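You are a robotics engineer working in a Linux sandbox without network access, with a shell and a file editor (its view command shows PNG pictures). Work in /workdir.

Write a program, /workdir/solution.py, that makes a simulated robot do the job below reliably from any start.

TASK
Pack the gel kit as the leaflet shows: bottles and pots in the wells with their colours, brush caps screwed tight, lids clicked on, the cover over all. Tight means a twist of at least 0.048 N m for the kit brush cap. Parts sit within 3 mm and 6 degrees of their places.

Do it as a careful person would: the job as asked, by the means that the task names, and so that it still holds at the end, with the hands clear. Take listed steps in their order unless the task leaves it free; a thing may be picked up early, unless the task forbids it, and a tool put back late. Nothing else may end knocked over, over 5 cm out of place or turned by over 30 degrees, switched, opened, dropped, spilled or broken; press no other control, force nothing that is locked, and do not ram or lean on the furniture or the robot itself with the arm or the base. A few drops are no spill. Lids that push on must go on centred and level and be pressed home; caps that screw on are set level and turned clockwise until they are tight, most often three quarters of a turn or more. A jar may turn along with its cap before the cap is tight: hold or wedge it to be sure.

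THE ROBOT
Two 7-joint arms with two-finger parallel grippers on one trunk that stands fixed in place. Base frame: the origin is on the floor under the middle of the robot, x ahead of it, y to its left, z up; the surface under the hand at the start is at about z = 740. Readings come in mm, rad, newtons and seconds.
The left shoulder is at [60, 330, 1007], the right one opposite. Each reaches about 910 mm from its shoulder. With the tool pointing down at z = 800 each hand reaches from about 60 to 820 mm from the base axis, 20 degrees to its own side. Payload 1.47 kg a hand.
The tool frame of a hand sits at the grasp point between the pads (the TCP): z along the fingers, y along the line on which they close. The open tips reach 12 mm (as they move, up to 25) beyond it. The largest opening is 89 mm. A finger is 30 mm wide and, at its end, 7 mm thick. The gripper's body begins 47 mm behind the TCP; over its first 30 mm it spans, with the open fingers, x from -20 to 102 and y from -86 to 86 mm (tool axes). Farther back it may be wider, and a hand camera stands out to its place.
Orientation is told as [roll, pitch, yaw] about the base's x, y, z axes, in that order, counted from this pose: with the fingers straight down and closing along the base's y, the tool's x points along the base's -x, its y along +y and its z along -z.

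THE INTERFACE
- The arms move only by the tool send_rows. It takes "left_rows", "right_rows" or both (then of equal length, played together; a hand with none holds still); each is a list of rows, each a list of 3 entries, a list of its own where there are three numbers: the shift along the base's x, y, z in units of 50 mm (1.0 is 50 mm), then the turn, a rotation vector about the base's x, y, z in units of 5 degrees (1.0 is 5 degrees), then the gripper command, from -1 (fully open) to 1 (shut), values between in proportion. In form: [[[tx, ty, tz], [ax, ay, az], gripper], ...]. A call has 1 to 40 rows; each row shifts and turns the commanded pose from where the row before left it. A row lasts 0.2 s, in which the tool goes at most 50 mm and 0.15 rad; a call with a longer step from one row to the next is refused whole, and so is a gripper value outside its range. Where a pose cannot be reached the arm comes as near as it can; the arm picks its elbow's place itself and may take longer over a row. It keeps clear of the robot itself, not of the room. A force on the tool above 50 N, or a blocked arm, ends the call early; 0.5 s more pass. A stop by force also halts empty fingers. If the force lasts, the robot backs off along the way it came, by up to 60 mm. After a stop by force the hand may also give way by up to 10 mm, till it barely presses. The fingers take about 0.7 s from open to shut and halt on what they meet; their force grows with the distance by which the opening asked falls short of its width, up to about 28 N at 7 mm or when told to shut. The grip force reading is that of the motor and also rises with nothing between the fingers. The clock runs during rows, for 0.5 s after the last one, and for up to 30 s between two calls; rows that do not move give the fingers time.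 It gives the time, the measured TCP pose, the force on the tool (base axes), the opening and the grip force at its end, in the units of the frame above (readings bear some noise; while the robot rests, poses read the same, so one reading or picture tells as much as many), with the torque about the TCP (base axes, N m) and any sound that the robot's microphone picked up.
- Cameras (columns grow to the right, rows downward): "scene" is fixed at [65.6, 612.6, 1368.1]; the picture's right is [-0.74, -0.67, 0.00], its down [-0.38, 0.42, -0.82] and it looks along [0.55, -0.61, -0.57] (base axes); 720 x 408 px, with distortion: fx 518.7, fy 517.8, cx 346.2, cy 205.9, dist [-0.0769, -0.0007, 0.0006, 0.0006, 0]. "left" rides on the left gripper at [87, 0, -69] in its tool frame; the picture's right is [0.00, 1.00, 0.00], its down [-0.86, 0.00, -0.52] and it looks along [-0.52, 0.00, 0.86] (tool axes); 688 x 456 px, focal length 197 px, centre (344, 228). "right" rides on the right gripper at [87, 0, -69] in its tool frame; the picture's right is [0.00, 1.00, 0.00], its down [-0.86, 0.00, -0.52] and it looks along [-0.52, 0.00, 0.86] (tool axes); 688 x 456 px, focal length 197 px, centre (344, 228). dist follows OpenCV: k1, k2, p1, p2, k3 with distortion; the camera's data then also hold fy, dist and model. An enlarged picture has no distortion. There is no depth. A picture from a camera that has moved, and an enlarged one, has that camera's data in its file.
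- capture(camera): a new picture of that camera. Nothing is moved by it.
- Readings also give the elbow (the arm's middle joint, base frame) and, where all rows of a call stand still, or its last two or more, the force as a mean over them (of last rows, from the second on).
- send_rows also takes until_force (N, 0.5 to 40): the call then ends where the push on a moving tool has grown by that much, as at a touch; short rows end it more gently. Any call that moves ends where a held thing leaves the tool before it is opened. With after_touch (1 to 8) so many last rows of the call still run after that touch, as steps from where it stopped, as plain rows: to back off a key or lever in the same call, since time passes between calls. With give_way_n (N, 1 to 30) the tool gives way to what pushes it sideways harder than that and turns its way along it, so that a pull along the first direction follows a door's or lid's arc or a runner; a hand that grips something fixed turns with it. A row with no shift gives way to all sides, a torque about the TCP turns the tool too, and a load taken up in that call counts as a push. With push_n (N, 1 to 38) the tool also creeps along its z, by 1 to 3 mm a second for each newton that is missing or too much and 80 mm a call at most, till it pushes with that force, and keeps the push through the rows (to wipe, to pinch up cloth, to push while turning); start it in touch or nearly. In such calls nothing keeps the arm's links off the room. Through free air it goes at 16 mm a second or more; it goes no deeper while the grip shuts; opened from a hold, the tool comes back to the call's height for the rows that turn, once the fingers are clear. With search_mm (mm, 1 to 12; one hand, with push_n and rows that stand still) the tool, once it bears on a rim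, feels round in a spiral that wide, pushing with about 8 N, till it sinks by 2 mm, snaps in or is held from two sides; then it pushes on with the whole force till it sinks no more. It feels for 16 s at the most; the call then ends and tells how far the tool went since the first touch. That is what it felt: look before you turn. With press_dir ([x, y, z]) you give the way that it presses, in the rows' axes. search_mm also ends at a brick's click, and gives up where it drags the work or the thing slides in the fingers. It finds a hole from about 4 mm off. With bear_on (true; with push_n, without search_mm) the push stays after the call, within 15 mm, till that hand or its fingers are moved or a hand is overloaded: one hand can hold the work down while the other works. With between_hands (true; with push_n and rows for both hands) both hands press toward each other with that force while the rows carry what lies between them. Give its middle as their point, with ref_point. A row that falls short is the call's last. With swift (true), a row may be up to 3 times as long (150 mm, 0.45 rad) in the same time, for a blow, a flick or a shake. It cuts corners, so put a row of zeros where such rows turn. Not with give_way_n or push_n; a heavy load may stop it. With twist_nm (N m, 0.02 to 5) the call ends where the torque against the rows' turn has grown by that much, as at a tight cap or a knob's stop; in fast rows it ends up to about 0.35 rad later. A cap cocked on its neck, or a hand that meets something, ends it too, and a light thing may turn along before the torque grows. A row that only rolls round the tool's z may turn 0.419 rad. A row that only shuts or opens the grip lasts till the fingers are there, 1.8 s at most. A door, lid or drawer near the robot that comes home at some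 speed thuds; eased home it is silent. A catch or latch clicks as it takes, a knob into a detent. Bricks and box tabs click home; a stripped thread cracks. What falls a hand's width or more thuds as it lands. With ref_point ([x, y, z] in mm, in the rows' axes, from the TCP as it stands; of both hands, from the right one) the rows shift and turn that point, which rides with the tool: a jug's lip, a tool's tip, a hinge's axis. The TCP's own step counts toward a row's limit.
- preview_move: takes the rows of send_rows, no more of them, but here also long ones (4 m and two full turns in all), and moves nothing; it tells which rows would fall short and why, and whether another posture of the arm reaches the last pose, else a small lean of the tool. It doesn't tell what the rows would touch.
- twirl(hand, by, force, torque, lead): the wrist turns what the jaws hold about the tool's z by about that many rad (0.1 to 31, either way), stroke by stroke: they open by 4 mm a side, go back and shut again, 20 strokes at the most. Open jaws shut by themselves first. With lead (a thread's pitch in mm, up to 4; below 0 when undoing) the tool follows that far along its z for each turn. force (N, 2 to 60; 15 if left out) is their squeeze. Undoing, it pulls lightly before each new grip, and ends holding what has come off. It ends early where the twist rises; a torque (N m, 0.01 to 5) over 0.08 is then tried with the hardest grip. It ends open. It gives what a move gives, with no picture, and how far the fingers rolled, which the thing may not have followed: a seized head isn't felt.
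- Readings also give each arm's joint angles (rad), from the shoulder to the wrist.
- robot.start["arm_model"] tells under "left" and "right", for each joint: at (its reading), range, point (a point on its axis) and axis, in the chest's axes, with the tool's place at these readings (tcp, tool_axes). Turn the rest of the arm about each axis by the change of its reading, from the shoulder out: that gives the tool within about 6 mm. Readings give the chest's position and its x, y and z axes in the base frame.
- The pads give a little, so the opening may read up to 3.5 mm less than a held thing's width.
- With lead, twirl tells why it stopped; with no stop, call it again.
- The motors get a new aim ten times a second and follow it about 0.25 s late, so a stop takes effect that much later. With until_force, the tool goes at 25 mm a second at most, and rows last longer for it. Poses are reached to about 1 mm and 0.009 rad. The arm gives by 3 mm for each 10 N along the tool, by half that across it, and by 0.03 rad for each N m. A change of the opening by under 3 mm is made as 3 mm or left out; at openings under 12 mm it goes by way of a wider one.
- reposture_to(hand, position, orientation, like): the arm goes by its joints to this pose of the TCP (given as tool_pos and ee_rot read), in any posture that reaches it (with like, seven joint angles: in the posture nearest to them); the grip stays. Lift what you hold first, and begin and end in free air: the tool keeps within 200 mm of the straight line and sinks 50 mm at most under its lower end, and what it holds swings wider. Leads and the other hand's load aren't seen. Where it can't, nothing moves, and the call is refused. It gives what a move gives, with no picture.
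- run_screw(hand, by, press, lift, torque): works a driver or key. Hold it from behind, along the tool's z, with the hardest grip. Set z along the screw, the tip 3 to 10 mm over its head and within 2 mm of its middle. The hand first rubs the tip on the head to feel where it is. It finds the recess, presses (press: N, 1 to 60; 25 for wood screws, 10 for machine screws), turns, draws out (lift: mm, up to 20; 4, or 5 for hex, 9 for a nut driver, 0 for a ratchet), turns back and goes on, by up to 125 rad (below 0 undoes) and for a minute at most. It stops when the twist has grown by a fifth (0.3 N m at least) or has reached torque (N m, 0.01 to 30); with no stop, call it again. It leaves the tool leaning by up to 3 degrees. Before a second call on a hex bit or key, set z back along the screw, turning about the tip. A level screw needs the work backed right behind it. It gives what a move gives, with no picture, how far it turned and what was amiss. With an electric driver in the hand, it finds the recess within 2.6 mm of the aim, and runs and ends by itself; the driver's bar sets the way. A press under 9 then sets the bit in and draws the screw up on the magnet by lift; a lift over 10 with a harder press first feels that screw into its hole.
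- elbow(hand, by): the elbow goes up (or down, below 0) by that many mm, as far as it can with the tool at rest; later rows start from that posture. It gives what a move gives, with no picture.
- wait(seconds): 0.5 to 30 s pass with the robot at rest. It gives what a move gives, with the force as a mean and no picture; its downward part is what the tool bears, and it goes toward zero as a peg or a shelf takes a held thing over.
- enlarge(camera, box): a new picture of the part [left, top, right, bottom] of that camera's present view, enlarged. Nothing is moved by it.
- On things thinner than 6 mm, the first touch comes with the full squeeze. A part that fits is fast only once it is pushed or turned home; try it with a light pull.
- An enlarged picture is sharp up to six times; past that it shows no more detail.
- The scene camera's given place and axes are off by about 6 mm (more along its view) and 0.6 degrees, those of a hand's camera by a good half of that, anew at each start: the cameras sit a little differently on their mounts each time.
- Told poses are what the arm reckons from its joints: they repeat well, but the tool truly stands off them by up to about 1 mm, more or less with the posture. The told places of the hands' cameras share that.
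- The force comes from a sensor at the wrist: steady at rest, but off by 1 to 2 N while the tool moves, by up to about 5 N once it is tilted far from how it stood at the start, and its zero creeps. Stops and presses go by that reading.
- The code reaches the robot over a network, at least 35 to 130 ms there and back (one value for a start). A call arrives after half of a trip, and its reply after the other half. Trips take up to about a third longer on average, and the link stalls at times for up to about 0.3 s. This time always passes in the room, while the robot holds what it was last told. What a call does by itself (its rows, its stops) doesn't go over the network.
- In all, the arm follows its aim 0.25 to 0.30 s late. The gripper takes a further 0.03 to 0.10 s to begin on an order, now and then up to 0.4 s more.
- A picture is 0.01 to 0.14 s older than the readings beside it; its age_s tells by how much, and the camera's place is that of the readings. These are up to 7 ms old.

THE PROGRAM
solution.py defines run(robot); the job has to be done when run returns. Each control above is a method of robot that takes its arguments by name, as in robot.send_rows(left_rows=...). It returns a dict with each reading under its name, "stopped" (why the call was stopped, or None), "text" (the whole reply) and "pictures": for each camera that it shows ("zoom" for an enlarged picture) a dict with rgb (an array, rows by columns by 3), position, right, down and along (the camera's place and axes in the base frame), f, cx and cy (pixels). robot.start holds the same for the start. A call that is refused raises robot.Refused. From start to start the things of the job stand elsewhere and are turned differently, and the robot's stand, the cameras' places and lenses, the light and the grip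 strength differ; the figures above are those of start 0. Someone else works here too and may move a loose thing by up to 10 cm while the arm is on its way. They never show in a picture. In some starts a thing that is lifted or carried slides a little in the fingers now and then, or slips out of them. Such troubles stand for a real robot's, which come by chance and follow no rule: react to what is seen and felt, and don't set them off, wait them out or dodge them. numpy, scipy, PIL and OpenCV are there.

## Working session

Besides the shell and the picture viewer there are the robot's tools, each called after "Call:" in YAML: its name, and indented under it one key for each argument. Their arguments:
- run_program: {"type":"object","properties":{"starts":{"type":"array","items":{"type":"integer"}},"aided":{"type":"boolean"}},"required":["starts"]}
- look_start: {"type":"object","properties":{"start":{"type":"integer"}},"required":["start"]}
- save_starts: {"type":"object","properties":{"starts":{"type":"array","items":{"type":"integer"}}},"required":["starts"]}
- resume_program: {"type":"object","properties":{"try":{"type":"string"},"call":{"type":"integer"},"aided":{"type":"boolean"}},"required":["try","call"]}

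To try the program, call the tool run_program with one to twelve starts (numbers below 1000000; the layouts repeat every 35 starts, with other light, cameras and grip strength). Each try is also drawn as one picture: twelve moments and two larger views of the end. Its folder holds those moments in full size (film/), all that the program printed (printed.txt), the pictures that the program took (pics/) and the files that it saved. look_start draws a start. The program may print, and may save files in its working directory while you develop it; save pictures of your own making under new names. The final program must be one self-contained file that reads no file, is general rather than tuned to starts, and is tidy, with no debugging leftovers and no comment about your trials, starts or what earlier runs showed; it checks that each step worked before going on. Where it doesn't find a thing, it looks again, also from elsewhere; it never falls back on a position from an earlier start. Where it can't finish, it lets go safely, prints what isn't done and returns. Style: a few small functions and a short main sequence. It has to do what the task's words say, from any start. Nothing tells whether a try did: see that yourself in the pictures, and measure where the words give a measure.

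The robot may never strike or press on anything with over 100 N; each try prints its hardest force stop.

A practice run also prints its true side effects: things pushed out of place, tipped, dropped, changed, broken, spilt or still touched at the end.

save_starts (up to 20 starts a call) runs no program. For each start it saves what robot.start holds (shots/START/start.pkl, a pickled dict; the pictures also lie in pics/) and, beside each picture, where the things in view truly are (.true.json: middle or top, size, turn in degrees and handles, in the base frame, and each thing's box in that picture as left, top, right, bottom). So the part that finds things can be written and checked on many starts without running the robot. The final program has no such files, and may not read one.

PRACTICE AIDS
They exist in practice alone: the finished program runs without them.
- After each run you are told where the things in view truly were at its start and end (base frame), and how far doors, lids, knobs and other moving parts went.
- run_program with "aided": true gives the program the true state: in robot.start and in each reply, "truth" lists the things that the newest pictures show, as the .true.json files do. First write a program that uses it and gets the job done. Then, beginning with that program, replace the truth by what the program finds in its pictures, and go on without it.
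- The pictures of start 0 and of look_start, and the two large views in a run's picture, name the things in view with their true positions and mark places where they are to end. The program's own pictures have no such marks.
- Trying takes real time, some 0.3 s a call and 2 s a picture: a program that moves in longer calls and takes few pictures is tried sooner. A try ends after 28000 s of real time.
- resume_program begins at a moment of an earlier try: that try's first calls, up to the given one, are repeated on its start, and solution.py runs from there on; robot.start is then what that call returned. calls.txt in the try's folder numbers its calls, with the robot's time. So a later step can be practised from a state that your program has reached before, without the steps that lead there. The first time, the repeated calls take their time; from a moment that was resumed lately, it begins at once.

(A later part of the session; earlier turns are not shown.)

Call:
run_program:
  starts: [28,29,30,31,32,33,34,43]
  aided: true

```text
start 28: the program ran to its end; ended at 1130 s after 707 calls; force stops 0; side effects: none; picture: runs/032_start28/film.png
truly, at the start (base frame, mm): red kit bottle middle [543.0, 240.0, 760.0], turned -117.0 degrees; pink kit bottle middle [523.0, 9.0, 760.0], turned 66.0 degrees; purple kit bottle middle [463.0, 223.0, 760.0], turned -136.0 degrees; teal kit bottle middle [704.0, 488.0, 760.0], turned 158.0 degrees; gold glitter pot middle [630.0, -274.0, 755.0], turned 172.0 degrees; silver glitter pot middle [431.0, -77.0, 755.0], turned -39.0 degrees; blue glitter pot middle [856.0, -192.0, 755.0], turned -121.0 degrees; buffing block middle [776.0, -76.0, 768.0], turned -104.0 degrees; mini emery board middle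 [465.0, 132.0, 757.0], turned -90.0 degrees; mini emery board middle [465.0, 28.0, 757.0], turned -90.0 degrees; clear kit cover middle [649.0, 324.0, 786.0], turned -90.0 degrees; kit brush cap middle [804.0, 27.0, 749.0], turned 11.0 degrees; kit brush cap middle [541.0, -168.0, 749.0], turned -152.0 degrees; kit brush cap middle [434.0, -279.0, 749.0], turned 145.0 degrees; kit brush cap middle [721.0, -105.0, 749.0], turned -99.0 degrees; pot lid middle [409.0, -16.0, 745.0], turned -163.0 degrees
truly, at the end (base frame, mm): red kit bottle middle [670.0, 121.0, 772.0], turned -90.0 degrees; pink kit bottle middle [671.0, 73.0, 772.0], turned -90.0 degrees; purple kit bottle middle [670.0, 26.0, 772.0], turned -91.0 degrees; teal kit bottle middle [670.0, -23.0, 772.0], turned -90.0 degrees; gold glitter pot middle [624.0, 122.0, 767.0], turned -175.0 degrees; silver glitter pot middle [624.0, 74.0, 767.0], turned 4.0 degrees; blue glitter pot middle [624.0, 26.0, 767.0], turned -139.0 degrees; buffing block middle [625.0, -22.0, 779.0], turned -90.0 degrees; mini emery board middle [583.0, 3.0, 765.0], turned -90.0 degrees; mini emery board middle [582.0, 97.0, 765.0], turned -90.0 degrees; clear kit cover middle [631.0, 49.0, 798.0], turned -90.0 degrees; kit brush cap middle [670.0, -23.0, 787.0], turned 31.0 degrees; kit brush cap middle [670.0, 121.0, 787.0], turned 84.0 degrees; kit brush cap middle [670.0, 26.0, 787.0], turned 123.0 degrees; kit brush cap middle [671.0, 73.0, 787.0], turned 44.0 degrees; pot lid middle [624.0, 122.0, 781.0], turned -132.0 degrees
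The kit is packed.
clock 1130 wall 1222 cpu 50 calls 707

start 29: the program ran to its end; ended at 1384 s after 899 calls; force stops 0; side effects: none; picture: runs/032_start29/film.png
truly, at the start (base frame, mm): red kit bottle middle [468.0, 113.0, 760.0], turned 25.0 degrees; pink kit bottle middle [435.0, 298.0, 760.0], turned -72.0 degrees; purple kit bottle middle [712.0, 131.0, 760.0], turned 53.0 degrees; teal kit bottle middle [633.0, 111.0, 760.0], turned 82.0 degrees; gold glitter pot middle [782.0, 28.0, 755.0], turned -45.0 degrees; silver glitter pot middle [434.0, -189.0, 755.0], turned -71.0 degrees; blue glitter pot middle [527.0, -196.0, 755.0], turned 46.0 degrees; buffing block middle [533.0, -372.0, 768.0], turned -126.0 degrees; mini emery board middle [485.0, 15.0, 757.0], turned -83.0 degrees; mini emery board middle [498.0, -88.0, 757.0], turned -83.0 degrees; clear kit cover middle [714.0, 293.0, 786.0], turned -78.0 degrees; kit brush cap middle [759.0, -120.0, 749.0], turned 48.0 degrees; kit brush cap middle [562.0, -289.0, 749.0], turned -144.0 degrees; kit brush cap middle [606.0, -227.0, 749.0], turned -178.0 degrees; kit brush cap middle [733.0, -198.0, 749.0], turned -97.0 degrees; pot lid middle [604.0, -354.0, 745.0], turned -135.0 degrees
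truly, at the end (base frame, mm): red kit bottle middle [671.0, 22.0, 772.0], turned -91.0 degrees; pink kit bottle middle [670.0, -26.0, 772.0], turned -91.0 degrees; purple kit bottle middle [670.0, -74.0, 772.0], turned -91.0 degrees; teal kit bottle middle [670.0, -122.0, 772.0], turned -90.0 degrees; gold glitter pot middle [625.0, 22.0, 767.0], turned -15.0 degrees; silver glitter pot middle [624.0, -26.0, 767.0], turned -84.0 degrees; blue glitter pot middle [625.0, -73.0, 767.0], turned 31.0 degrees; buffing block middle [625.0, -122.0, 779.0], turned -90.0 degrees; mini emery board middle [583.0, -2.0, 765.0], turned -90.0 degrees; mini emery board middle [583.0, -96.0, 765.0], turned -90.0 degrees; clear kit cover middle [631.0, -50.0, 798.0], turned -90.0 degrees; kit brush cap middle [670.0, -122.0, 787.0], turned 9.0 degrees; kit brush cap middle [670.0, -26.0, 787.0], turned -6.0 degrees; kit brush cap middle [671.0, 22.0, 787.0], turned -26.0 degrees; kit brush cap middle [670.0, -74.0, 787.0], turned 37.0 degrees; pot lid middle [625.0, 22.0, 781.0], turned -134.0 degrees
red bottle: the fingers did not close on the part
cap on the teal bottle: the arm can't get there
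buffing block: the part slipped out of the fingers
The kit is packed.
clock 1384 wall 1454 cpu 99 calls 899

start 30: the program ran to its end; ended at 1218 s after 777 calls; force stops 0; side effects: none; picture: runs/032_start30/film.png
truly, at the start (base frame, mm): red kit bottle middle [424.0, 70.0, 760.0], turned -45.0 degrees; pink kit bottle middle [588.0, 102.0, 760.0], turned 39.0 degrees; purple kit bottle middle [679.0, -12.0, 760.0], turned 131.0 degrees; teal kit bottle middle [399.0, 179.0, 760.0], turned 148.0 degrees; gold glitter pot middle [575.0, -193.0, 755.0], turned -95.0 degrees; silver glitter pot middle [536.0, -243.0, 755.0], turned 92.0 degrees; blue glitter pot middle [337.0, -255.0, 755.0], turned 23.0 degrees; buffing block middle [386.0, -411.0, 768.0], turned 14.0 degrees; mini emery board middle [341.0, 20.0, 757.0], turned -94.0 degrees; mini emery board middle [334.0, -84.0, 757.0], turned -94.0 degrees; clear kit cover middle [602.0, 286.0, 786.0], turned -98.0 degrees; kit brush cap middle [422.0, -55.0, 749.0], turned 143.0 degrees; kit brush cap middle [492.0, -242.0, 749.0], turned 180.0 degrees; kit brush cap middle [422.0, -106.0, 749.0], turned 159.0 degrees; kit brush cap middle [679.0, -176.0, 749.0], turned 160.0 degrees; pot lid middle [744.0, -294.0, 745.0], turned 178.0 degrees
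truly, at the end (base frame, mm): red kit bottle middle [571.0, 22.0, 772.0], turned -90.0 degrees; pink kit bottle middle [570.0, -26.0, 772.0], turned -90.0 degrees; purple kit bottle middle [570.0, -74.0, 772.0], turned -90.0 degrees; teal kit bottle middle [570.0, -122.0, 772.0], turned 179.0 degrees; gold glitter pot middle [524.0, 23.0, 767.0], turned -107.0 degrees; silver glitter pot middle [524.0, -26.0, 767.0], turned 75.0 degrees; blue glitter pot middle [523.0, -74.0, 767.0], turned 8.0 degrees; buffing block middle [525.0, -122.0, 779.0], turned 0.0 degrees; mini emery board middle [483.0, -96.0, 765.0], turned -90.0 degrees; mini emery board middle [483.0, -2.0, 765.0], turned -90.0 degrees; clear kit cover middle [530.0, -50.0, 798.0], turned 90.0 degrees; kit brush cap middle [571.0, 22.0, 787.0], turned 51.0 degrees; kit brush cap middle [570.0, -26.0, 787.0], turned 54.0 degrees; kit brush cap middle [570.0, -74.0, 787.0], turned 22.0 degrees; kit brush cap middle [570.0, -122.0, 787.0], turned 69.0 degrees; pot lid middle [524.0, 23.0, 781.0], turned 179.0 degrees
The kit is packed.
clock 1218 wall 1372 cpu 42 calls 777

start 31: the program ran to its end; ended at 2320 s after 1549 calls; force stops 0; side effects: none; picture: runs/032_start31/film.png
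truly, at the start (base frame, mm): red kit bottle middle [574.0, 493.0, 760.0], turned -53.0 degrees; pink kit bottle middle [509.0, 370.0, 760.0], turned -121.0 degrees; purple kit bottle middle [399.0, 45.0, 760.0], turned -121.0 degrees; teal kit bottle middle [436.0, 303.0, 760.0], turned 141.0 degrees; gold glitter pot middle [548.0, -108.0, 755.0], turned 19.0 degrees; silver glitter pot middle [606.0, -390.0, 755.0], turned -76.0 degrees; blue glitter pot middle [478.0, -379.0, 755.0], turned -50.0 degrees; buffing block middle [477.0, -84.0, 768.0], turned 79.0 degrees; mini emery board middle [480.0, 154.0, 757.0], turned -96.0 degrees; mini emery board middle [469.0, 50.0, 757.0], turned -96.0 degrees; clear kit cover middle [793.0, 370.0, 786.0], turned 168.0 degrees; kit brush cap middle [528.0, -176.0, 749.0], turned -123.0 degrees; kit brush cap middle [431.0, -163.0, 749.0], turned 159.0 degrees; kit brush cap middle [747.0, -338.0, 749.0], turned -89.0 degrees; kit brush cap middle [874.0, -346.0, 749.0], turned -1.0 degrees; pot lid middle [765.0, -81.0, 745.0], turned -16.0 degrees
truly, at the end (base frame, mm): red kit bottle middle [671.0, 122.0, 772.0], turned -90.0 degrees; pink kit bottle middle [671.0, 74.0, 772.0], turned -90.0 degrees; purple kit bottle middle [671.0, 26.0, 772.0], turned -90.0 degrees; teal kit bottle middle [670.0, -22.0, 772.0], turned 90.0 degrees; gold glitter pot middle [624.0, 122.0, 767.0], turned 48.0 degrees; silver glitter pot middle [624.0, 74.0, 767.0], turned -75.0 degrees; blue glitter pot middle [625.0, 26.0, 767.0], turned -50.0 degrees; buffing block middle [625.0, -22.0, 779.0], turned 0.0 degrees; mini emery board middle [582.0, 2.0, 765.0], turned -90.0 degrees; mini emery board middle [583.0, 97.0,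 765.0], turned -90.0 degrees; clear kit cover middle [631.0, 49.0, 798.0], turned 90.0 degrees; kit brush cap middle [671.0, 74.0, 787.0], turned 51.0 degrees; kit brush cap middle [671.0, 122.0, 787.0], turned 61.0 degrees; kit brush cap middle [671.0, 26.0, 787.0], turned 98.0 degrees; kit brush cap middle [670.0, -22.0, 787.0], turned -3.0 degrees; pot lid middle [625.0, 26.0, 781.0], turned -44.0 degrees
purple bottle: the part slipped out of the fingers
purple bottle: the part slipped out of the fingers
purple bottle: a part is not where it was seen
cap on the teal bottle: the part does not go in
cap on the teal bottle: the part does not go in
left emery board: the part slipped out of the fingers
cover: the part slipped out of the fingers
The kit is packed.
clock 2320 wall 2347 cpu 183 calls 1549

start 32: the program ran to its end; ended at 1200 s after 755 calls; force stops 0; side effects: none; picture: runs/032_start32/film.png
truly, at the start (base frame, mm): red kit bottle middle [617.0, 201.0, 760.0], turned -117.0 degrees; pink kit bottle middle [402.0, 251.0, 760.0], turned 93.0 degrees; purple kit bottle middle [484.0, 296.0, 760.0], turned -131.0 degrees; teal kit bottle middle [514.0, 187.0, 760.0], turned 15.0 degrees; gold glitter pot middle [716.0, 121.0, 755.0], turned 36.0 degrees; silver glitter pot middle [514.0, -406.0, 755.0], turned -134.0 degrees; blue glitter pot middle [410.0, -237.0, 755.0], turned -126.0 degrees; buffing block middle [346.0, 23.0, 768.0], turned 148.0 degrees; mini emery board middle [415.0, 132.0, 757.0], turned -90.0 degrees; mini emery board middle [415.0, 28.0, 757.0], turned -90.0 degrees; clear kit cover middle [651.0, 393.0, 786.0], turned 90.0 degrees; kit brush cap middle [508.0, -127.0, 749.0], turned -159.0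 degrees; kit brush cap middle [706.0, -82.0, 749.0], turned -110.0 degrees; kit brush cap middle [689.0, 46.0, 749.0], turned 176.0 degrees; kit brush cap middle [442.0, -322.0, 749.0], turned 108.0 degrees; pot lid middle [384.0, -171.0, 745.0], turned -125.0 degrees
truly, at the end (base frame, mm): red kit bottle middle [620.0, 122.0, 772.0], turned -90.0 degrees; pink kit bottle middle [620.0, 74.0, 772.0], turned -90.0 degrees; purple kit bottle middle [620.0, 26.0, 772.0], turned -90.0 degrees; teal kit bottle middle [620.0, -22.0, 772.0], turned -90.0 degrees; gold glitter pot middle [573.0, 122.0, 767.0], turned 32.0 degrees; silver glitter pot middle [574.0, 75.0, 767.0], turned -122.0 degrees; blue glitter pot middle [574.0, 26.0, 767.0], turned -141.0 degrees; buffing block middle [575.0, -23.0, 779.0], turned 90.0 degrees; mini emery board middle [533.0, 3.0, 765.0], turned -90.0 degrees; mini emery board middle [533.0, 97.0, 765.0], turned -90.0 degrees; clear kit cover middle [580.0, 50.0, 798.0], turned -90.0 degrees; kit brush cap middle [620.0, 122.0, 787.0], turned 67.0 degrees; kit brush cap middle [620.0, 26.0, 787.0], turned 49.0 degrees; kit brush cap middle [620.0, 74.0, 787.0], turned 89.0 degrees; kit brush cap middle [620.0, -22.0, 787.0], turned 144.0 degrees; pot lid middle [574.0, 75.0, 781.0], turned -107.0 degrees
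The kit is packed.
clock 1200 wall 1285 cpu 60 calls 755

start 33: the program ran to its end; ended at 1209 s after 723 calls; force stops 0; side effects: none; picture: runs/032_start33/film.png
truly, at the start (base frame, mm): red kit bottle middle [485.0, 454.0, 760.0], turned -147.0 degrees; pink kit bottle middle [507.0, 321.0, 760.0], turned -137.0 degrees; purple kit bottle middle [481.0, 386.0, 760.0], turned -82.0 degrees; teal kit bottle middle [451.0, 307.0, 760.0], turned 103.0 degrees; gold glitter pot middle [615.0, -75.0, 755.0], turned 107.0 degrees; silver glitter pot middle [679.0, -312.0, 755.0], turned -52.0 degrees; blue glitter pot middle [496.0, -41.0, 755.0], turned -158.0 degrees; buffing block middle [554.0, -59.0, 768.0], turned -158.0 degrees; mini emery board middle [467.0, 165.0, 757.0], turned -102.0 degrees; mini emery board middle [445.0, 64.0, 757.0], turned -102.0 degrees; clear kit cover middle [639.0, 391.0, 786.0], turned 96.0 degrees; kit brush cap middle [759.0, 154.0, 749.0], turned 115.0 degrees; kit brush cap middle [561.0, -284.0, 749.0], turned -138.0 degrees; kit brush cap middle [759.0, 72.0, 749.0], turned -66.0 degrees; kit brush cap middle [650.0, -375.0, 749.0], turned -110.0 degrees; pot lid middle [786.0, -181.0, 745.0], turned 62.0 degrees
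truly, at the end (base frame, mm): red kit bottle middle [671.0, 172.0, 772.0], turned -91.0 degrees; pink kit bottle middle [670.0, 124.0, 772.0], turned -90.0 degrees; purple kit bottle middle [671.0, 76.0, 772.0], turned -90.0 degrees; teal kit bottle middle [671.0, 28.0, 772.0], turned -90.0 degrees; gold glitter pot middle [625.0, 172.0, 767.0], turned 122.0 degrees; silver glitter pot middle [625.0, 124.0, 767.0], turned -56.0 degrees; blue glitter pot middle [624.0, 76.0, 767.0], turned -113.0 degrees; buffing block middle [625.0, 27.0, 779.0], turned 180.0 degrees; mini emery board middle [583.0, 52.0, 765.0], turned -90.0 degrees; mini emery board middle [583.0, 147.0, 765.0], turned -90.0 degrees; clear kit cover middle [631.0, 100.0, 798.0], turned -90.0 degrees; kit brush cap middle [671.0, 28.0, 787.0], turned 89.0 degrees; kit brush cap middle [671.0, 172.0, 787.0], turned 98.0 degrees; kit brush cap middle [670.0, 124.0, 787.0], turned 32.0 degrees; kit brush cap middle [671.0, 76.0, 787.0], turned 98.0 degrees; pot lid middle [625.0, 172.0, 781.0], turned 88.0 degrees
The kit is packed.
clock 1209 wall 1288 cpu 50 calls 723

start 34: the program ran to its end; ended at 1170 s after 736 calls; force stops 0; side effects: none; picture: runs/032_start34/film.png
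truly, at the start (base frame, mm): red kit bottle middle [368.0, 311.0, 760.0], turned 138.0 degrees; pink kit bottle middle [462.0, 319.0, 760.0], turned -64.0 degrees; purple kit bottle middle [498.0, 378.0, 760.0], turned 8.0 degrees; teal kit bottle middle [529.0, 447.0, 760.0], turned 160.0 degrees; gold glitter pot middle [358.0, 96.0, 755.0], turned 171.0 degrees; silver glitter pot middle [464.0, -274.0, 755.0], turned 48.0 degrees; blue glitter pot middle [593.0, -331.0, 755.0], turned -163.0 degrees; buffing block middle [464.0, -48.0, 768.0], turned -77.0 degrees; mini emery board middle [446.0, 166.0, 757.0], turned -86.0 degrees; mini emery board middle [453.0, 62.0, 757.0], turned -86.0 degrees; clear kit cover middle [661.0, 338.0, 786.0], turned -72.0 degrees; kit brush cap middle [561.0, -254.0, 749.0], turned -143.0 degrees; kit brush cap middle [759.0, -58.0, 748.0], turned -11.0 degrees; kit brush cap middle [691.0, -57.0, 749.0], turned 156.0 degrees; kit brush cap middle [746.0, -225.0, 749.0], turned -48.0 degrees; pot lid middle [483.0, -202.0, 745.0], turned -8.0 degrees
truly, at the end (base frame, mm): red kit bottle middle [621.0, 121.0, 772.0], turned -90.0 degrees; pink kit bottle middle [621.0, 73.0, 772.0], turned -90.0 degrees; purple kit bottle middle [621.0, 26.0, 772.0], turned -91.0 degrees; teal kit bottle middle [620.0, -22.0, 772.0], turned -90.0 degrees; gold glitter pot middle [574.0, 122.0, 767.0], turned -176.0 degrees; silver glitter pot middle [574.0, 74.0, 767.0], turned 48.0 degrees; blue glitter pot middle [574.0, 26.0, 767.0], turned -164.0 degrees; buffing block middle [574.0, -22.0, 779.0], turned -90.0 degrees; mini emery board middle [533.0, 3.0, 765.0], turned -90.0 degrees; mini emery board middle [533.0, 96.0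, 765.0], turned -90.0 degrees; clear kit cover middle [581.0, 49.0, 798.0], turned -90.0 degrees; kit brush cap middle [621.0, 121.0, 787.0], turned 95.0 degrees; kit brush cap middle [621.0, 73.0, 787.0], turned 97.0 degrees; kit brush cap middle [620.0, -22.0, 787.0], turned -9.0 degrees; kit brush cap middle [621.0, 26.0, 787.0], turned 40.0 degrees; pot lid middle [574.0, 122.0, 781.0], turned -23.0 degrees
The kit is packed.
clock 1170 wall 1271 cpu 50 calls 736

start 43: the program ran to its end; ended at 664 s after 484 calls; force stops 0; side effects: none; picture: runs/032_start43/film.png
truly, at the start (base frame, mm): red kit bottle middle [627.0, -52.0, 760.0], turned 42.0 degrees; pink kit bottle middle [623.0, 33.0, 760.0], turned -98.0 degrees; purple kit bottle middle [544.0, 155.0, 760.0], turned -55.0 degrees; teal kit bottle middle [615.0, 166.0, 760.0], turned 82.0 degrees; gold glitter pot middle [603.0, -441.0, 755.0], turned -30.0 degrees; silver glitter pot middle [749.0, -334.0, 755.0], turned 16.0 degrees; blue glitter pot middle [858.0, -18.0, 755.0], turned -54.0 degrees; buffing block middle [613.0, -153.0, 768.0], turned 70.0 degrees; mini emery board middle [558.0, 17.0, 757.0], turned -91.0 degrees; mini emery board middle [557.0, -87.0, 757.0], turned -91.0 degrees; clear kit cover middle [743.0, 197.0, 786.0], turned -105.0 degrees; kit brush cap middle [565.0, -311.0, 749.0], turned -156.0 degrees; kit brush cap middle [731.0, -233.0, 749.0], turned -70.0 degrees; kit brush cap middle [863.0, -136.0, 749.0], turned 100.0 degrees; kit brush cap middle [914.0, -361.0, 749.0], turned -39.0 degrees; pot lid middle [598.0, -222.0, 745.0], turned -108.0 degrees
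truly, at the end (base frame, mm): red kit bottle middle [627.0, -52.0, 760.0], turned 42.0 degrees; pink kit bottle middle [623.0, 33.0, 760.0], turned -98.0 degrees; purple kit bottle middle [544.0, 155.0, 760.0], turned -55.0 degrees; teal kit bottle middle [615.0, 166.0, 760.0], turned 82.0 degrees; gold glitter pot middle [859.0, -29.0, 755.0], turned 141.0 degrees; silver glitter pot middle [749.0, -334.0, 755.0], turned 16.0 degrees; blue glitter pot middle [659.0, -297.0, 755.0], turned -84.0 degrees; buffing block middle [613.0, -153.0, 768.0], turned 70.0 degrees; mini emery board middle [558.0, 17.0, 757.0], turned -91.0 degrees; mini emery board middle [557.0, -87.0, 757.0], turned -91.0 degrees; clear kit cover middle [743.0, 197.0, 786.0], turned -105.0 degrees; kit brush cap middle [565.0, -311.0, 749.0], turned -156.0 degrees; kit brush cap middle [731.0, -233.0, 749.0], turned -70.0 degrees; kit brush cap middle [863.0, -136.0, 749.0], turned 100.0 degrees; kit brush cap middle [914.0, -361.0, 749.0], turned -39.0 degrees; pot lid middle [598.0, -222.0, 745.0], turned -108.0 degrees
Gave up: too many setbacks
Not done: red bottle, pink bottle, purple bottle, teal bottle, cap on the red bottle, cap on the pink bottle, cap on the purple bottle, cap on the teal bottle, gold pot, silver pot, blue pot, lid on the gold pot, lid on the silver pot, lid on the blue pot, left emery board, right emery board, buffing block, cover
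clock 664 wall 672 cpu 104 calls 484
```

```bash
cd /workdir; ls; wc -l src/*.py; cat src/a_geometry.py src/b_kit.py src/c_vision.py
```

```text
__pycache__
dev
pics
runs
shots
solution.py
src
start0
tmp
  140 src/a_geometry.py
  163 src/b_kit.py
  239 src/c_vision.py
  180 src/d_hands.py
  117 src/e_routes.py
  274 src/f_find.py
  203 src/g_plan.py
  322 src/h_job.py
 1638 total
"""Packs the gel kit with two arms, using the hand cameras and the wrist force sensors.

Lengths are in mm and angles in degrees. A pose is a 4 x 4 matrix in the base frame.
"""
from collections import Counter
from contextlib import suppress
from copy import copy
from dataclasses import dataclass, field, replace
from functools import lru_cache
from itertools import chain, islice, product

import cv2
import numpy as np
from numpy.linalg import inv, norm
from scipy.spatial.transform import Rotation

TABLE = 740.0
WELL_FLOOR = 12.0
TRAY_TOP = 26.6


class Setback(Exception):
    """A step did not work out and has to be planned anew."""


class Slide(Setback):
    """A part has slid in the fingers, and nothing else is amiss."""


# ---------------------------------------------------------------- poses

def pose(at=(0, 0, 0), roll=0.0, pitch=0.0, yaw=0.0):
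    (a, b, c), (d, e, f) = (wave(np.radians([roll, pitch, yaw])) for wave in (np.cos, np.sin))
    return np.array([[c * b, c * e * d - f * a, c * e * a + f * d, at[0]],
                     [f * b, f * e * d + c * a, f * e * a - c * d, at[1]],
                     [-e, b * d, b * a, at[2]],
                     [0, 0, 0, 1]])


def apply(frame, points):
    return np.asarray(points, float) @ frame[:3, :3].T + frame[:3, 3]


def shifted(frame, by):
    return pose(by) @ frame


def raised(frame, by):
    return shifted(frame, (0, 0, by))


def moved(frame, by, turn):
    """The frame shifted, and turned about its own origin by a rotation vector in base axes."""
    result = shifted(frame, by)
    result[:3, :3] = cv2.Rodrigues(np.radians(np.asarray(turn, float)))[0] @ frame[:3, :3]
    return result


def difference(start, end):
    """The shift and the rotation vector that lead from one pose to another."""
    turn = Rotation.from_matrix(end[:3, :3] @ start[:3, :3].T).as_rotvec(degrees=True)
    return end[:3, 3] - start[:3, 3], turn


def first(option):
    return option[0]


def heading(vector):
    return np.degrees(np.arctan2(vector[1], vector[0]))


def grid(*axes):
    return np.stack(np.meshgrid(*axes, indexing="ij"), -1).reshape(-1, len(axes)).astype(float)


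def spaced(low, high, step):
    return np.linspace(low, high, int(np.ceil((high - low) / step)) + 1)


# ---------------------------------------------------------------- shapes

def ring(length, width, radius, z, centre=(0, 0)):
    """The corners of a level rectangle with rounded corners, counter-clockwise."""
    steps = 9 if radius > 6 else 4
    angle = np.radians(grid([0, 90, 180, 270], np.linspace(0, 90, steps)))
    quarter = np.sign([np.cos(angle[:, 0] + 0.8), np.sin(angle[:, 0] + 0.8)]).T
    flat = quarter * [length / 2 - radius, width / 2 - radius] + centre
    flat += radius * np.c_[np.cos(angle.sum(1)), np.sin(angle.sum(1))]
    return np.c_[flat, np.full(len(flat), z)]


def walk(loop, step):
    """Evenly spaced points along a closed line, and its direction at each."""
    legs = np.roll(loop, -1, 0) - loop
    lengths = norm(legs, axis=1)
    ends = np.cumsum(lengths)
    marks = np.arange(step / 2, ends[-1], step)
    leg = np.searchsorted(ends, marks)
    ways = legs[leg] / lengths[leg, None]
    return loop[leg] + ways * (marks - ends[leg] + lengths[leg])[:, None], ways


class Prism:
    """An upright prism with rounded corners and bevelled rims; a cylinder is one too."""

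    def __init__(self, length, width, radius, bottom, top, bevel=0.0, top_bevel=0.0, centre=(0, 0)):
        self.middle = np.array([*centre, (bottom + top) / 2])
        self.half = np.array([length, width, top - bottom]) / 2
        self.radius = radius
        levels = [(bevel, bottom), (0, bottom + bevel), (0, top - top_bevel), (top_bevel, top)]
        rings = [ring(length - 2 * inset, width - 2 * inset, max(radius - inset, 0), z, centre) for inset, z in levels]
        self.corners = np.unique(np.vstack(rings).round(3), axis=0)
        self.wall, self.face = rings[1], rings[3]

    def distance(self, points):
        """How far each point lies outside; negative inside."""
        out = np.abs(points - self.middle) - self.half
        x, y = out[..., 0] + self.radius, out[..., 1] + self.radius
        side = np.hypot(x.clip(0), y.clip(0)) + np.maximum(x, y).clip(None, 0) - self.radius
        return np.hypot(side.clip(0), out[..., 2].clip(0)) + np.maximum(side, out[..., 2]).clip(None, 0)

    def blocks(self, points, eye):
        """Whether the box around the prism stands between each point and the eye."""
        ways = eye - points + 1e-9
        near, far = ((self.middle + side * self.half - points) / ways for side in (-1, 1))
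        return np.minimum(near, far).max(1).clip(0.005) < np.maximum(near, far).min(1).clip(None, 1)

    def skin(self):
        """Points spread over the surface."""
        step = max(4.0, norm(self.half) / 14)
        low, high = self.middle - self.half, self.middle + self.half
        rim = walk(self.wall, step)[0]
        sides = [np.c_[rim[:, :2], np.full(len(rim), z)] for z in spaced(low[2], high[2], step)]
        ends = grid(spaced(low[0], high[0], step), spaced(low[1], high[1], step), [low[2], high[2]])
        return np.vstack(sides + [ends[self.distance(ends) < 0.1]])


def cylinder(diameter, *rest):
    return Prism(diameter, diameter, diameter / 2, *rest)


# ---------------------------------------------------------------- the kit

@dataclass(eq=False)
class Grip:
    """Where the pads may hold a part, in its own frame.

    The tips stay by the margin above the ledge, a height on the part; the width gives a little when squeezed.
    The fingers open by the spare width, and the part sits at least so far aside from the pads' middle.
    """
    axis: np.ndarray
    width: float
    middle: tuple
    half: tuple
    cost: float = 0.0
    ledge: float = 0.0
    margin: float = 2.4
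    give: float = 3.6
    skews: tuple = (0,)
    spare: float = 12.0
    aside: float = 0.0


@dataclass(eq=False)
class Kind:
    """A shape, the ways it can rest (each with the span of yaw that looks different), its symmetries and grips."""
    pieces: list
    stances: list
    twins: list = field(default_factory=list)
    grips: list = field(default_factory=list)
    unseen: list = field(default_factory=list)
    rims: list = field(default_factory=list)
    fineness: int = 11

    def __post_init__(self):
        self.skin = np.vstack([piece.skin() for piece in self.pieces + self.unseen])
        self.size = norm(self.pieces[0].half)

    def foot(self, where):
        """The height of the lowest point in that pose."""
        return (where[..., 2, :3] @ self.skin.T).min(-1) + where[..., 2, 3]


@dataclass(eq=False)
class Thing:
    kind: Kind
    colour: str
    pose: np.ndarray = None
    seat: "Seat" = None
    label_known: bool = False

    @property
    def sort(self):
        return self.kind, self.colour

    @property
    def middle(self):
        return apply(self.pose, self.kind.pieces[0].middle)


@dataclass(eq=False)
class Seat:
    """A place in the tray's frame; a part sinks by the depth to get there, and may stop short by the play.

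    A part that is set on its edge to be toppled is dragged so far toward its underside.
    """
    name: str
    kind: Kind
    colour: str
    pose: np.ndarray
    depth: float = TRAY_TOP - WELL_FLOOR
    play: float = 7.0
    drag: float = 0.0

    @property
    def sort(self):
        return self.kind, self.colour

    def filled(self, tray):
        """A part as it would sit here."""
        return Thing(self.kind, self.colour, tray.pose @ self.pose, self)


def turns(count):
    return [pose(yaw=360 * step / count) for step in range(count)]


def grips(count, *spec, **options):
    return [Grip(turn[:3, 1], *spec, **options) for turn in turns(count)]


def lying(height):
    return pose((0, 0, height), pitch=90)


def inverted(height):
    return pose((0, 0, height), pitch=180)


UPRIGHT = pose()
BOTTLE = Kind([Prism(25.7, 25.7, 5, 0, 29.7, 0.6, 1.3), cylinder(11.2, 29.7, 40)],
              [(UPRIGHT, 90), (lying(13), 360)], turns(1), grips(4, 26, (0, 0, 19), (6, 6, 8)),
              rims=[ring(8.2, 8.2, 4.1, 39.3), ring(24.6, 24.6, 4.5, 29.5)])
CAP = Kind([cylinder(17.1, 0, 34, 0, 0.8), cylinder(4.4, -14, 0), cylinder(4.8, -25, -14, 1.2)],
           [(lying(8.6), 360), (inverted(34), 0)], turns(24),
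           grips(24, 17.1, (0, 0, 19), (2, 2, 13), skews=(0, -20, 20, -40, 40)))
POT = Kind([cylinder(31.8, 0, 24, 1, 1), cylinder(27.8, 24, 30, 0, 1)],
           [(UPRIGHT, 0), (lying(15.9), 360), (inverted(30), 0)], turns(24), grips(24, 31.8, (0, 0, 17), (2, 2, 6.5)))
LID = Kind([cylinder(34, 0, 11, 0, 1)],
           [(UPRIGHT, 0), (lying(17), 360), (inverted(11), 0)], turns(24), grips(24, 34, (0, 0, 5), (2, 2, 5)))
BLOCK = Kind([Prism(24, 24, 1, -27.3, 27.3)], [(pose((0, 0, 27.3)), 90), (lying(12), 180)],
             [turn @ flip for turn in turns(4) for flip in (UPRIGHT, inverted(0))],
             grips(4, 24, (0, 0, 0), (6, 6, 25), give=6.8))
BOARD = Kind([Prism(80, 26, 5.5, -2, 2)],
             [(pose((0, 0, height), roll=roll), 180) for height, roll in ((17, 90), (13, 90), (2, 0), (14, 0))],
             [turn @ flip for turn in turns(2) for flip in (UPRIGHT, inverted(0))],
             [Grip(np.array([0, 0, side]), 4, (0, 0, 0), (9, 12, 0), give=2.5) for side in (1, -1)]
             + [Grip(np.array([side, 0, 0]), 78, (0, edge, 0), (0, 3, 1.5), cost=6, margin=0.6, give=6.5)
                for side, edge in product((1, -1), (5, -5))], fineness=32)
COVER = Kind([Prism(50, 12, 2, 76, 92, 0, 1)], [(UPRIGHT, 180)], turns(2),
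             grips(2, 12, (0, 0, 84), (12, 0, 7), ledge=76)
             + [Grip(np.array([side, 0, 0]), 50, (0, 0, 84), (0, 4, 7), cost=4, ledge=76) for side in (1, -1)],
             [Prism(204, 134, 0, 0, 76)])
RACK = Kind([Prism(212, 40, 3, 0, 12)], [(UPRIGHT, 180)])
REST = Kind([Prism(170, 44, 3, 0, 32)], [(UPRIGHT, 180)])
LEAFLET = Kind([Prism(297, 420, 0, -2, 0, centre=(148.5, 0))], [(pose((0, 0, 2), pitch=-60), 360)],
               unseen=[Prism(170, 420, 0, -130, -2, centre=(85, 0))])
TRAY = Kind([Prism(126, 196, 5, WELL_FLOOR, TRAY_TOP)], [(UPRIGHT, 360)], unseen=[Prism(140, 210, 5, 0, WELL_FLOOR)])

BOTTLE_WELLS = {"red": (40, 72), "pink": (40, 24), "purple": (40, -24), "teal": (40, -72)}
POT_WELLS = {"gold": (-6, 72), "silver": (-6, 24), "blue": (-6, -24)}
BLOCK_WELL = (-6, -72)
SLOTS = {"left": (-48, 47), "right": (-48, -47)}
WELLS = [Prism(*size, WELL_FLOOR, TRAY_TOP, centre=at) for size, places in (
    ((27.3, 27.3, 0), BOTTLE_WELLS.values()), ((33.2, 33.2, 16.6), POT_WELLS.values()),
    ((25.4, 25.4, 0), [BLOCK_WELL]), ((5.3, 81.4, 0), SLOTS.values())) for at in places]
HOLES = [well.face for well in WELLS]
TRAY_EDGES = [np.vstack(part) for part in zip(*(walk(loop, 4) for loop in HOLES + [TRAY.pieces[0].face[::-1]]))]

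BOTTLE_SEATS = [Seat(f"{colour} bottle", BOTTLE, colour, pose((*at, WELL_FLOOR))) for colour, at in BOTTLE_WELLS.items()]
CAP_SEATS = [Seat(f"cap on the {colour} bottle", CAP, "white", pose((*at, 46.5)), 31, 4.2)
             for colour, at in BOTTLE_WELLS.items()]
POT_SEATS = [Seat(f"{colour} pot", POT, colour, pose((*at, WELL_FLOOR))) for colour, at in POT_WELLS.items()]
LID_SEATS = [Seat(f"lid on the {colour} pot", LID, "black", pose((*at, 36.5)), 6, 3.8) for colour, at in POT_WELLS.items()]
TOOL_SEATS = [Seat(f"{side} emery board", BOARD, "rose", pose((*at, WELL_FLOOR + 13), roll=90, yaw=90))
              for side, at in SLOTS.items()] + [Seat("buffing block", BLOCK, "peach", pose((*BLOCK_WELL, WELL_FLOOR + 27.3)))]
COVER_SEATS = [Seat("cover", COVER, "gold", pose((0, 0, WELL_FLOOR), yaw=90))]
SEATS = BOTTLE_SEATS + CAP_SEATS + POT_SEATS + LID_SEATS + TOOL_SEATS + COVER_SEATS
FIXTURES = [(RACK, "wood"), (REST, "wood")]
MATES = [{RACK, BOARD}, {BOTTLE, CAP}, {POT, LID}]

# Each colour is a stretch of (log red/green, log blue/green), counted from the tray's top, and a tolerance.
COLOURS = {
    "red": ((0.8, 0.12), (2.2, 0.2), 0.16), "pink": ((0.42, 0.26), (0.66, 0.37), 0.07),
    "purple": ((0.29, 0.54), (0.52, 1.05), 0.12), "teal": ((-0.4, 0.12), (-1.9, 0.14), 0.12),
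    "blue": ((-0.2, 0.57), (-0.7, 0.86), 0.15), "gold": ((0.2, -0.45), (0.21, -1.1), 0.12),
    "peach": ((0.15, -0.06), (0.28, -0.13), 0.045), "wood": ((0.16, -0.22), (0.24, -0.31), 0.06),
    "rose": ((0.24, 0.2), (0.33, 0.19), 0.05), "paper": ((-0.04, 0.06), (0.02, 0.05), 0.05),
    "silver": ((-0.07, 0.15), (0.01, 0.13), 0.045), "white": ((-0.06, 0.13), (0.02, 0.07), 0.05),
    "black": ((-0.06, 0.14), (0.02, 0.12), 0.055), "ivory": ((-0.01, -0.01), (0.01, 0.01), 0.05),
}
BRIGHTNESS = {"black": (-9, -0.45), "silver": (-0.8, 9), "white": (-0.5, 9), "paper": (-0.6, 9)}


# ---------------------------------------------------------------- pictures

def told_camera(picture):
    camera = pose(picture["position"])
    camera[:3, :3] = Rotation.from_matrix(np.c_[picture["right"], picture["down"], picture["along"]]).as_matrix()
    return camera


class View:
    """One picture, the camera that took it, and the solids that may hide things in it."""

    def __init__(self, picture, arm_offset, mount_error, white):
        self.told = shifted(told_camera(picture), arm_offset)
        self.camera = self.told @ mount_error
        self.eye = self.camera[:3, 3]
        self.focal, self.centre = picture["f"], np.array([picture["cx"], picture["cy"]]) - 0.5
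        self.image = cv2.GaussianBlur(picture["rgb"].astype("f4"), (0, 0), 1.0)
        self.white, self.solids, self.maps = white, [], {}

    def pixels(self, points):
        local = apply(inv(self.camera), points)
        return local[..., :2] / local[..., 2:].clip(1) * self.focal + self.centre

    def point_at(self, pixel, z):
        ray = self.camera[:3, :3] @ np.append((pixel - self.centre) / self.focal, 1)
        return self.eye + ray * (z - self.eye[2]) / min(ray[2], -0.05)

    def scale(self, point):
        """Pixels per mm at that point."""
        return self.focal / max(apply(inv(self.camera), point)[2], 20)

    def shows(self, points, solids=()):
        pixels = self.pixels(points)
        seen = ((pixels > 3) & (pixels < np.array(self.image.shape[1::-1]) - 4)).all(1)
        for frame, prism in self.solids + list(solids) if seen.any() else ():
            back = inv(frame)
            seen &= ~prism.blocks(apply(back, points), apply(back, self.eye))
        return seen

    def tint(self):
        """Per pixel of the halved picture: log red/green, log blue/green and log brightness against the usual one."""
        if "tint" not in self.maps:
            red, green, blue = np.log(self.image[::2, ::2] + 4).transpose(2, 0, 1)
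            light = (red + green + blue) / 3
            self.maps["tint"] = red - green, blue - green, light - np.percentile(light[::2, ::2], 60)
        return self.maps["tint"]

    def likeness(self, colour):
        """Per pixel of the halved picture, from 0 to 1, how well it has that colour."""
        if colour not in self.maps:
            start, end, tolerance = COLOURS[colour]
            red, blue, light = self.tint()
            red, blue = red - float(self.white[0] + start[0]), blue - float(self.white[1] + start[1])
            x, y = end[0] - start[0], end[1] - start[1]
            along = ((red * x + blue * y) / (x * x + y * y)).clip(0, 1)
            darkest, lightest = BRIGHTNESS.get(colour, (-9, 9))
            miss = np.hypot(red - along * x, blue - along * y) / tolerance + abs(light - light.clip(darkest, lightest)) * 5
            self.maps[colour] = 1 / (1 + miss ** 4)
        return self.maps[colour]

    def edges(self, level):
        """Per pixel of the picture shrunk by 2 ** level and for eight directions, from 0 to 255, how clear an edge it is."""
        if level not in self.maps:
            small = cv2.resize(self.image, None, fx=0.5 ** level, fy=0.5 ** level, interpolation=cv2.INTER_AREA)
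            small = np.log(cv2.GaussianBlur(small, (0, 0), 0.6) + 25)
            small += 1.5 * (small - small.mean(2, keepdims=True))
            right, down = (cv2.Sobel(small, -1, x, 1 - x, scale=1 / 8) for x in (1, 0))
            across = np.stack([norm(right * float(np.cos(a)) + down * float(np.sin(a)), axis=2)
                               for a in np.arange(8) * np.pi / 8], -1)
            across = (across - np.roll(across, 4, 2)).clip(0)
            across = (across - cv2.GaussianBlur(across, (0, 0), 3)).clip(0)
            self.maps[level] = (255 * cv2.GaussianBlur(np.tanh(across / 0.02), (0, 0), 0.7)).astype("u1")
        return self.maps[level]

    def overlook(self, loops):
        """Blanks the edges along these closed lines."""
        for level in range(5):
            lines = [((self.pixels(loop) + 0.5) / 2 ** level * 16 - 8).astype("i4") for loop in loops]
            mask = np.ones(self.edges(level).shape[:2], "u1")
            self.edges(level)[:] *= cv2.polylines(mask, lines, True, 0, max(7 >> level, 3), shift=4)[..., None]


def sample(image, pixels):
    pixels = np.atleast_2d(pixels).astype("f4").reshape(len(pixels), -1, 2)
    return cv2.remap(image, pixels, None, cv2.INTER_LINEAR, borderMode=cv2.BORDER_REPLICATE)


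def solids_of(things):
    return [(thing.pose, piece) for thing in things for piece in thing.kind.pieces]


def outline(view, kind, where):
    """Points, in the thing's own frame, on the edges that the view should show, and the edges' directions."""
    if kind is TRAY:
        return TRAY_EDGES
    eye, found = apply(inv(where), view.eye), []
    loops = [piece.corners[cv2.convexHull(view.pixels(apply(where, piece.corners)).astype("f4"), returnPoints=False)[:, 0]]
             for piece in kind.pieces]
    for loop in loops + [rim for rim in kind.rims if eye[2] > rim[0, 2] + 10]:
        points, ways = walk(loop, kind.size / kind.fineness)
        free = np.ones(len(points), bool)
        for piece in kind.pieces:
            if piece.distance(loop).max() > 0.1:
                free &= ~piece.blocks(points, eye)
        found.append((points[free], ways[free]))
    return [np.vstack(part) for part in zip(*found)]


def normals(view, where, points, ways):
    along = view.pixels(apply(where, points + 0.1 * ways)) - view.pixels(apply(where, points))
    return along[:, ::-1] * [-1, 1] / (norm(along, axis=1, keepdims=True) + 1e-9)


def search(views, thing, guesses, reach, step, solids=(), plane=np.eye(3)[:2]):
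    """Slides each guessed pose about in the plane. Gives the best match of outline and colour: (score, pose)."""
    kind, best = thing.kind, (0.0, guesses[0])
    offsets = grid(*[np.arange(-(reach // step), reach // step + 1) * step] * len(plane)) @ plane
    body = kind.pieces[0]
    for guess in guesses:
        total, weight = np.zeros(len(offsets)), 0.4
        for view in views:
            points, ways = outline(view, kind, guess)
            seen = view.shows(apply(guess, points), solids)
            if seen.mean() < 0.4:
                continue
            points, ways = points[seen], ways[seen]
            normal = normals(view, guess, points, ways)
            direction = np.rint(np.arctan2(normal[:, 1], normal[:, 0]) * 8 / np.pi).astype(int) % 8
            level = int(np.clip(np.rint(np.log2(step * view.scale(guess[:3, 3]) / 1.7)), 0, 4))
            edges = view.edges(level)
            at = ((view.pixels(apply(guess, points) + offsets[:, None]) + 0.5) / 2 ** level).astype(int)
            at = at.clip(0, np.array(edges.shape[1::-1]) - 1)
            rarity = (np.bincount(direction)[direction] + len(direction) / 16) ** -0.5
            edge = edges[at[..., 1], at[..., 0], direction] @ (rarity / rarity.sum() / 255)
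            rim = points[body.distance(points) < 0.1][::2] - body.middle
            inner, outer = (sample(view.likeness(thing.colour), view.pixels(
                apply(guess, body.middle + np.vstack([rim * share for share in shares] + [[0, 0, 0]])) + offsets[:, None]
            ) / 2).mean(1) for shares in ((0.4, 0.8), (1.35,)))
            total += seen.mean() * edge * (0.25 + 0.75 * (inner * 1.3).clip(0, 1)) * (1 - 0.5 * outer)
            weight += seen.mean()
        if total.max() / weight > best[0]:
            best = total.max() / weight, shifted(guess, offsets[total.argmax()])
    return best


def match_edges(view, kind, where, reach, solids):
    """The outline's points that have an edge nearby, that edge's pixels and normals, and how many were looked for."""
    points, ways = outline(view, kind, where)
    seen = view.shows(apply(where, points), solids)
    points, ways = points[seen], ways[seen]
    if not len(points):
        return points, points[:, :2], points[:, :2], 0
    pixels, normal = view.pixels(apply(where, points)), normals(view, where, points, ways)
    steps = np.arange(-reach - 1.5, reach + 1.6, 0.5)
    lines = pixels[:, None] + steps[:, None] * normal[:, None]
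    profile = sum(sample(view.image, lines + side * normal[:, None, ::-1] * [1, -1]) for side in (-2, 0, 2)) / 3
    slope = profile[:, 2:] - profile[:, :-2]
    slope = slope.sum(2).clip(0) / 1.7 if kind is TRAY else norm(slope, axis=2)
    before, here, after, steps = slope[:, :-2], slope[:, 1:-1], slope[:, 2:], steps[2:-2]
    merit = (here >= after) * (here > before) * (here > 1.5) * np.sqrt(here) * np.exp(-0.5 * (steps / reach) ** 2)
    pick = np.arange(len(points)), merit.argmax(1)
    offset = steps[pick[1]] + 0.25 * (before - after)[pick] / (before - 2 * here + after)[pick].clip(None, -1e-6)
    found = merit[pick] > 0
    return points[found], (pixels + offset[:, None] * normal)[found], normal[found], len(points)


def refine(views, kind, place, spread, reach, solids=()):
    """Fits the parameters of place(view, parameters), a pose, so that the outline lies on the pictures' edges.

    The spread tells how far from zero each is expected, the reach how many pixels off an edge may be.
    Gives the parameters and the share of the outline that found its edge.
    """
    spread, values = np.array(spread, float), np.zeros(len(spread))
    for span in [*np.geomspace(max(reach, 3), 2.5, 3 + int(reach / 5)), 2.5]:
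        matches = [match_edges(view, kind, place(view, values), span, solids) for view in views]

        def misses(trial):
            return np.concatenate([((view.pixels(apply(place(view, trial), points)) - hits) * normal).sum(1)
                                   for view, (points, hits, normal, _) in zip(views, matches)])

        miss = misses(values)
        slopes = np.stack([misses(values + nudge) - miss for nudge in 0.01 * np.eye(len(values))], 1) / 0.01
        change = np.zeros(len(values))
        for _ in range(5):
            weighted = slopes.T * 0.2 / (1 + ((miss + slopes @ change) / (span / 2.5)) ** 2) ** 2
            change = -np.linalg.solve(weighted @ slopes + np.diag(spread ** -2), weighted @ miss + values / spread ** 2)
        values = values + change
    return values, (abs(misses(values)) < 1.5).sum() / max(sum(match[3] for match in matches), 15)


def adjust(views, kind, guess, spread, reach, solids=(), axes=np.eye(3)):
    """Refines a pose by shifts along and turns about the given axes; the reach is in mm. Gives (share, pose)."""
    centre = pose(kind.pieces[0].middle)

    def place(_, values):
        return moved(guess @ centre, axes @ values[:3], axes @ values[3:]) @ inv(centre)

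    reach *= max(view.scale(guess[:3, 3]) for view in views)
    values, share = refine(views, kind, place, np.clip(spread, 1e-3, None), reach, solids)
    return share, place(None, values)


def spot_tray(view, step=3):
    """The tray's rough pose, by matching its pattern of wells with the picture seen from above: (score, pose)."""
    def detail(image):
        return cv2.GaussianBlur(image, (0, 0), 0.7) - cv2.GaussianBlur(image, (0, 0), 4)

    places = grid(np.arange(150, 1000, step), np.arange(-500, 500, step), [TABLE + TRAY_TOP])
    places = places.reshape(len(np.unique(places[:, 0])), -1, 3)
    above = detail(np.log(sample(view.image[..., 1], view.pixels(places)) + 15))
    best, half = (0.0, None), 114 // step
    for yaw in range(-180, 180, 4):
        pattern = np.full((2 * half + 1,) * 2, 0.6, "f4")
        for loop, shade in [(TRAY.unseen[0].face, 0), (TRAY.pieces[0].face, 1)] + [(hole, 0.2) for hole in HOLES]:
            corners = (apply(pose(yaw=yaw), loop)[:, 1::-1] / step + half) * 16
            cv2.fillConvexPoly(pattern, corners.astype("i4"), shade, shift=4)
        _, score, _, (column, row) = cv2.minMaxLoc(cv2.matchTemplate(above, detail(pattern), cv2.TM_CCOEFF_NORMED))
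        if score > best[0]:
            best = score, pose((*places[row + half, column + half, :2], TABLE), yaw=yaw)
    return best


def blobs(views, thing, z):
    """Places at that height where the pictures show a patch of the thing's colour, the clearest first."""
    found = []
    for view in views:
        size = np.sort(thing.kind.pieces[0].half)[1:].mean() * view.scale(view.point_at(view.centre, z)) / 4
        likeness = cv2.resize(view.likeness(thing.colour), None, fx=0.5, fy=0.5, interpolation=cv2.INTER_AREA)
        patch = cv2.GaussianBlur(likeness, (0, 0), 0.6 * size) - 0.7 * cv2.GaussianBlur(likeness, (0, 0), 1.5 * size)
        peaks = (patch == cv2.dilate(patch, np.ones((5, 5)))) & (patch > 0.05)
        found += [(patch[row, column], view.point_at(np.array([column, row]) * 4 + 1.5, z))
                  for row, column in np.argwhere(peaks)]
    places = []
    for _, place in sorted(found, key=lambda blob: -blob[0]):
        if all(norm(place - other) > 0.5 * thing.kind.size for other in places):
            places.append(place)
    return places
```

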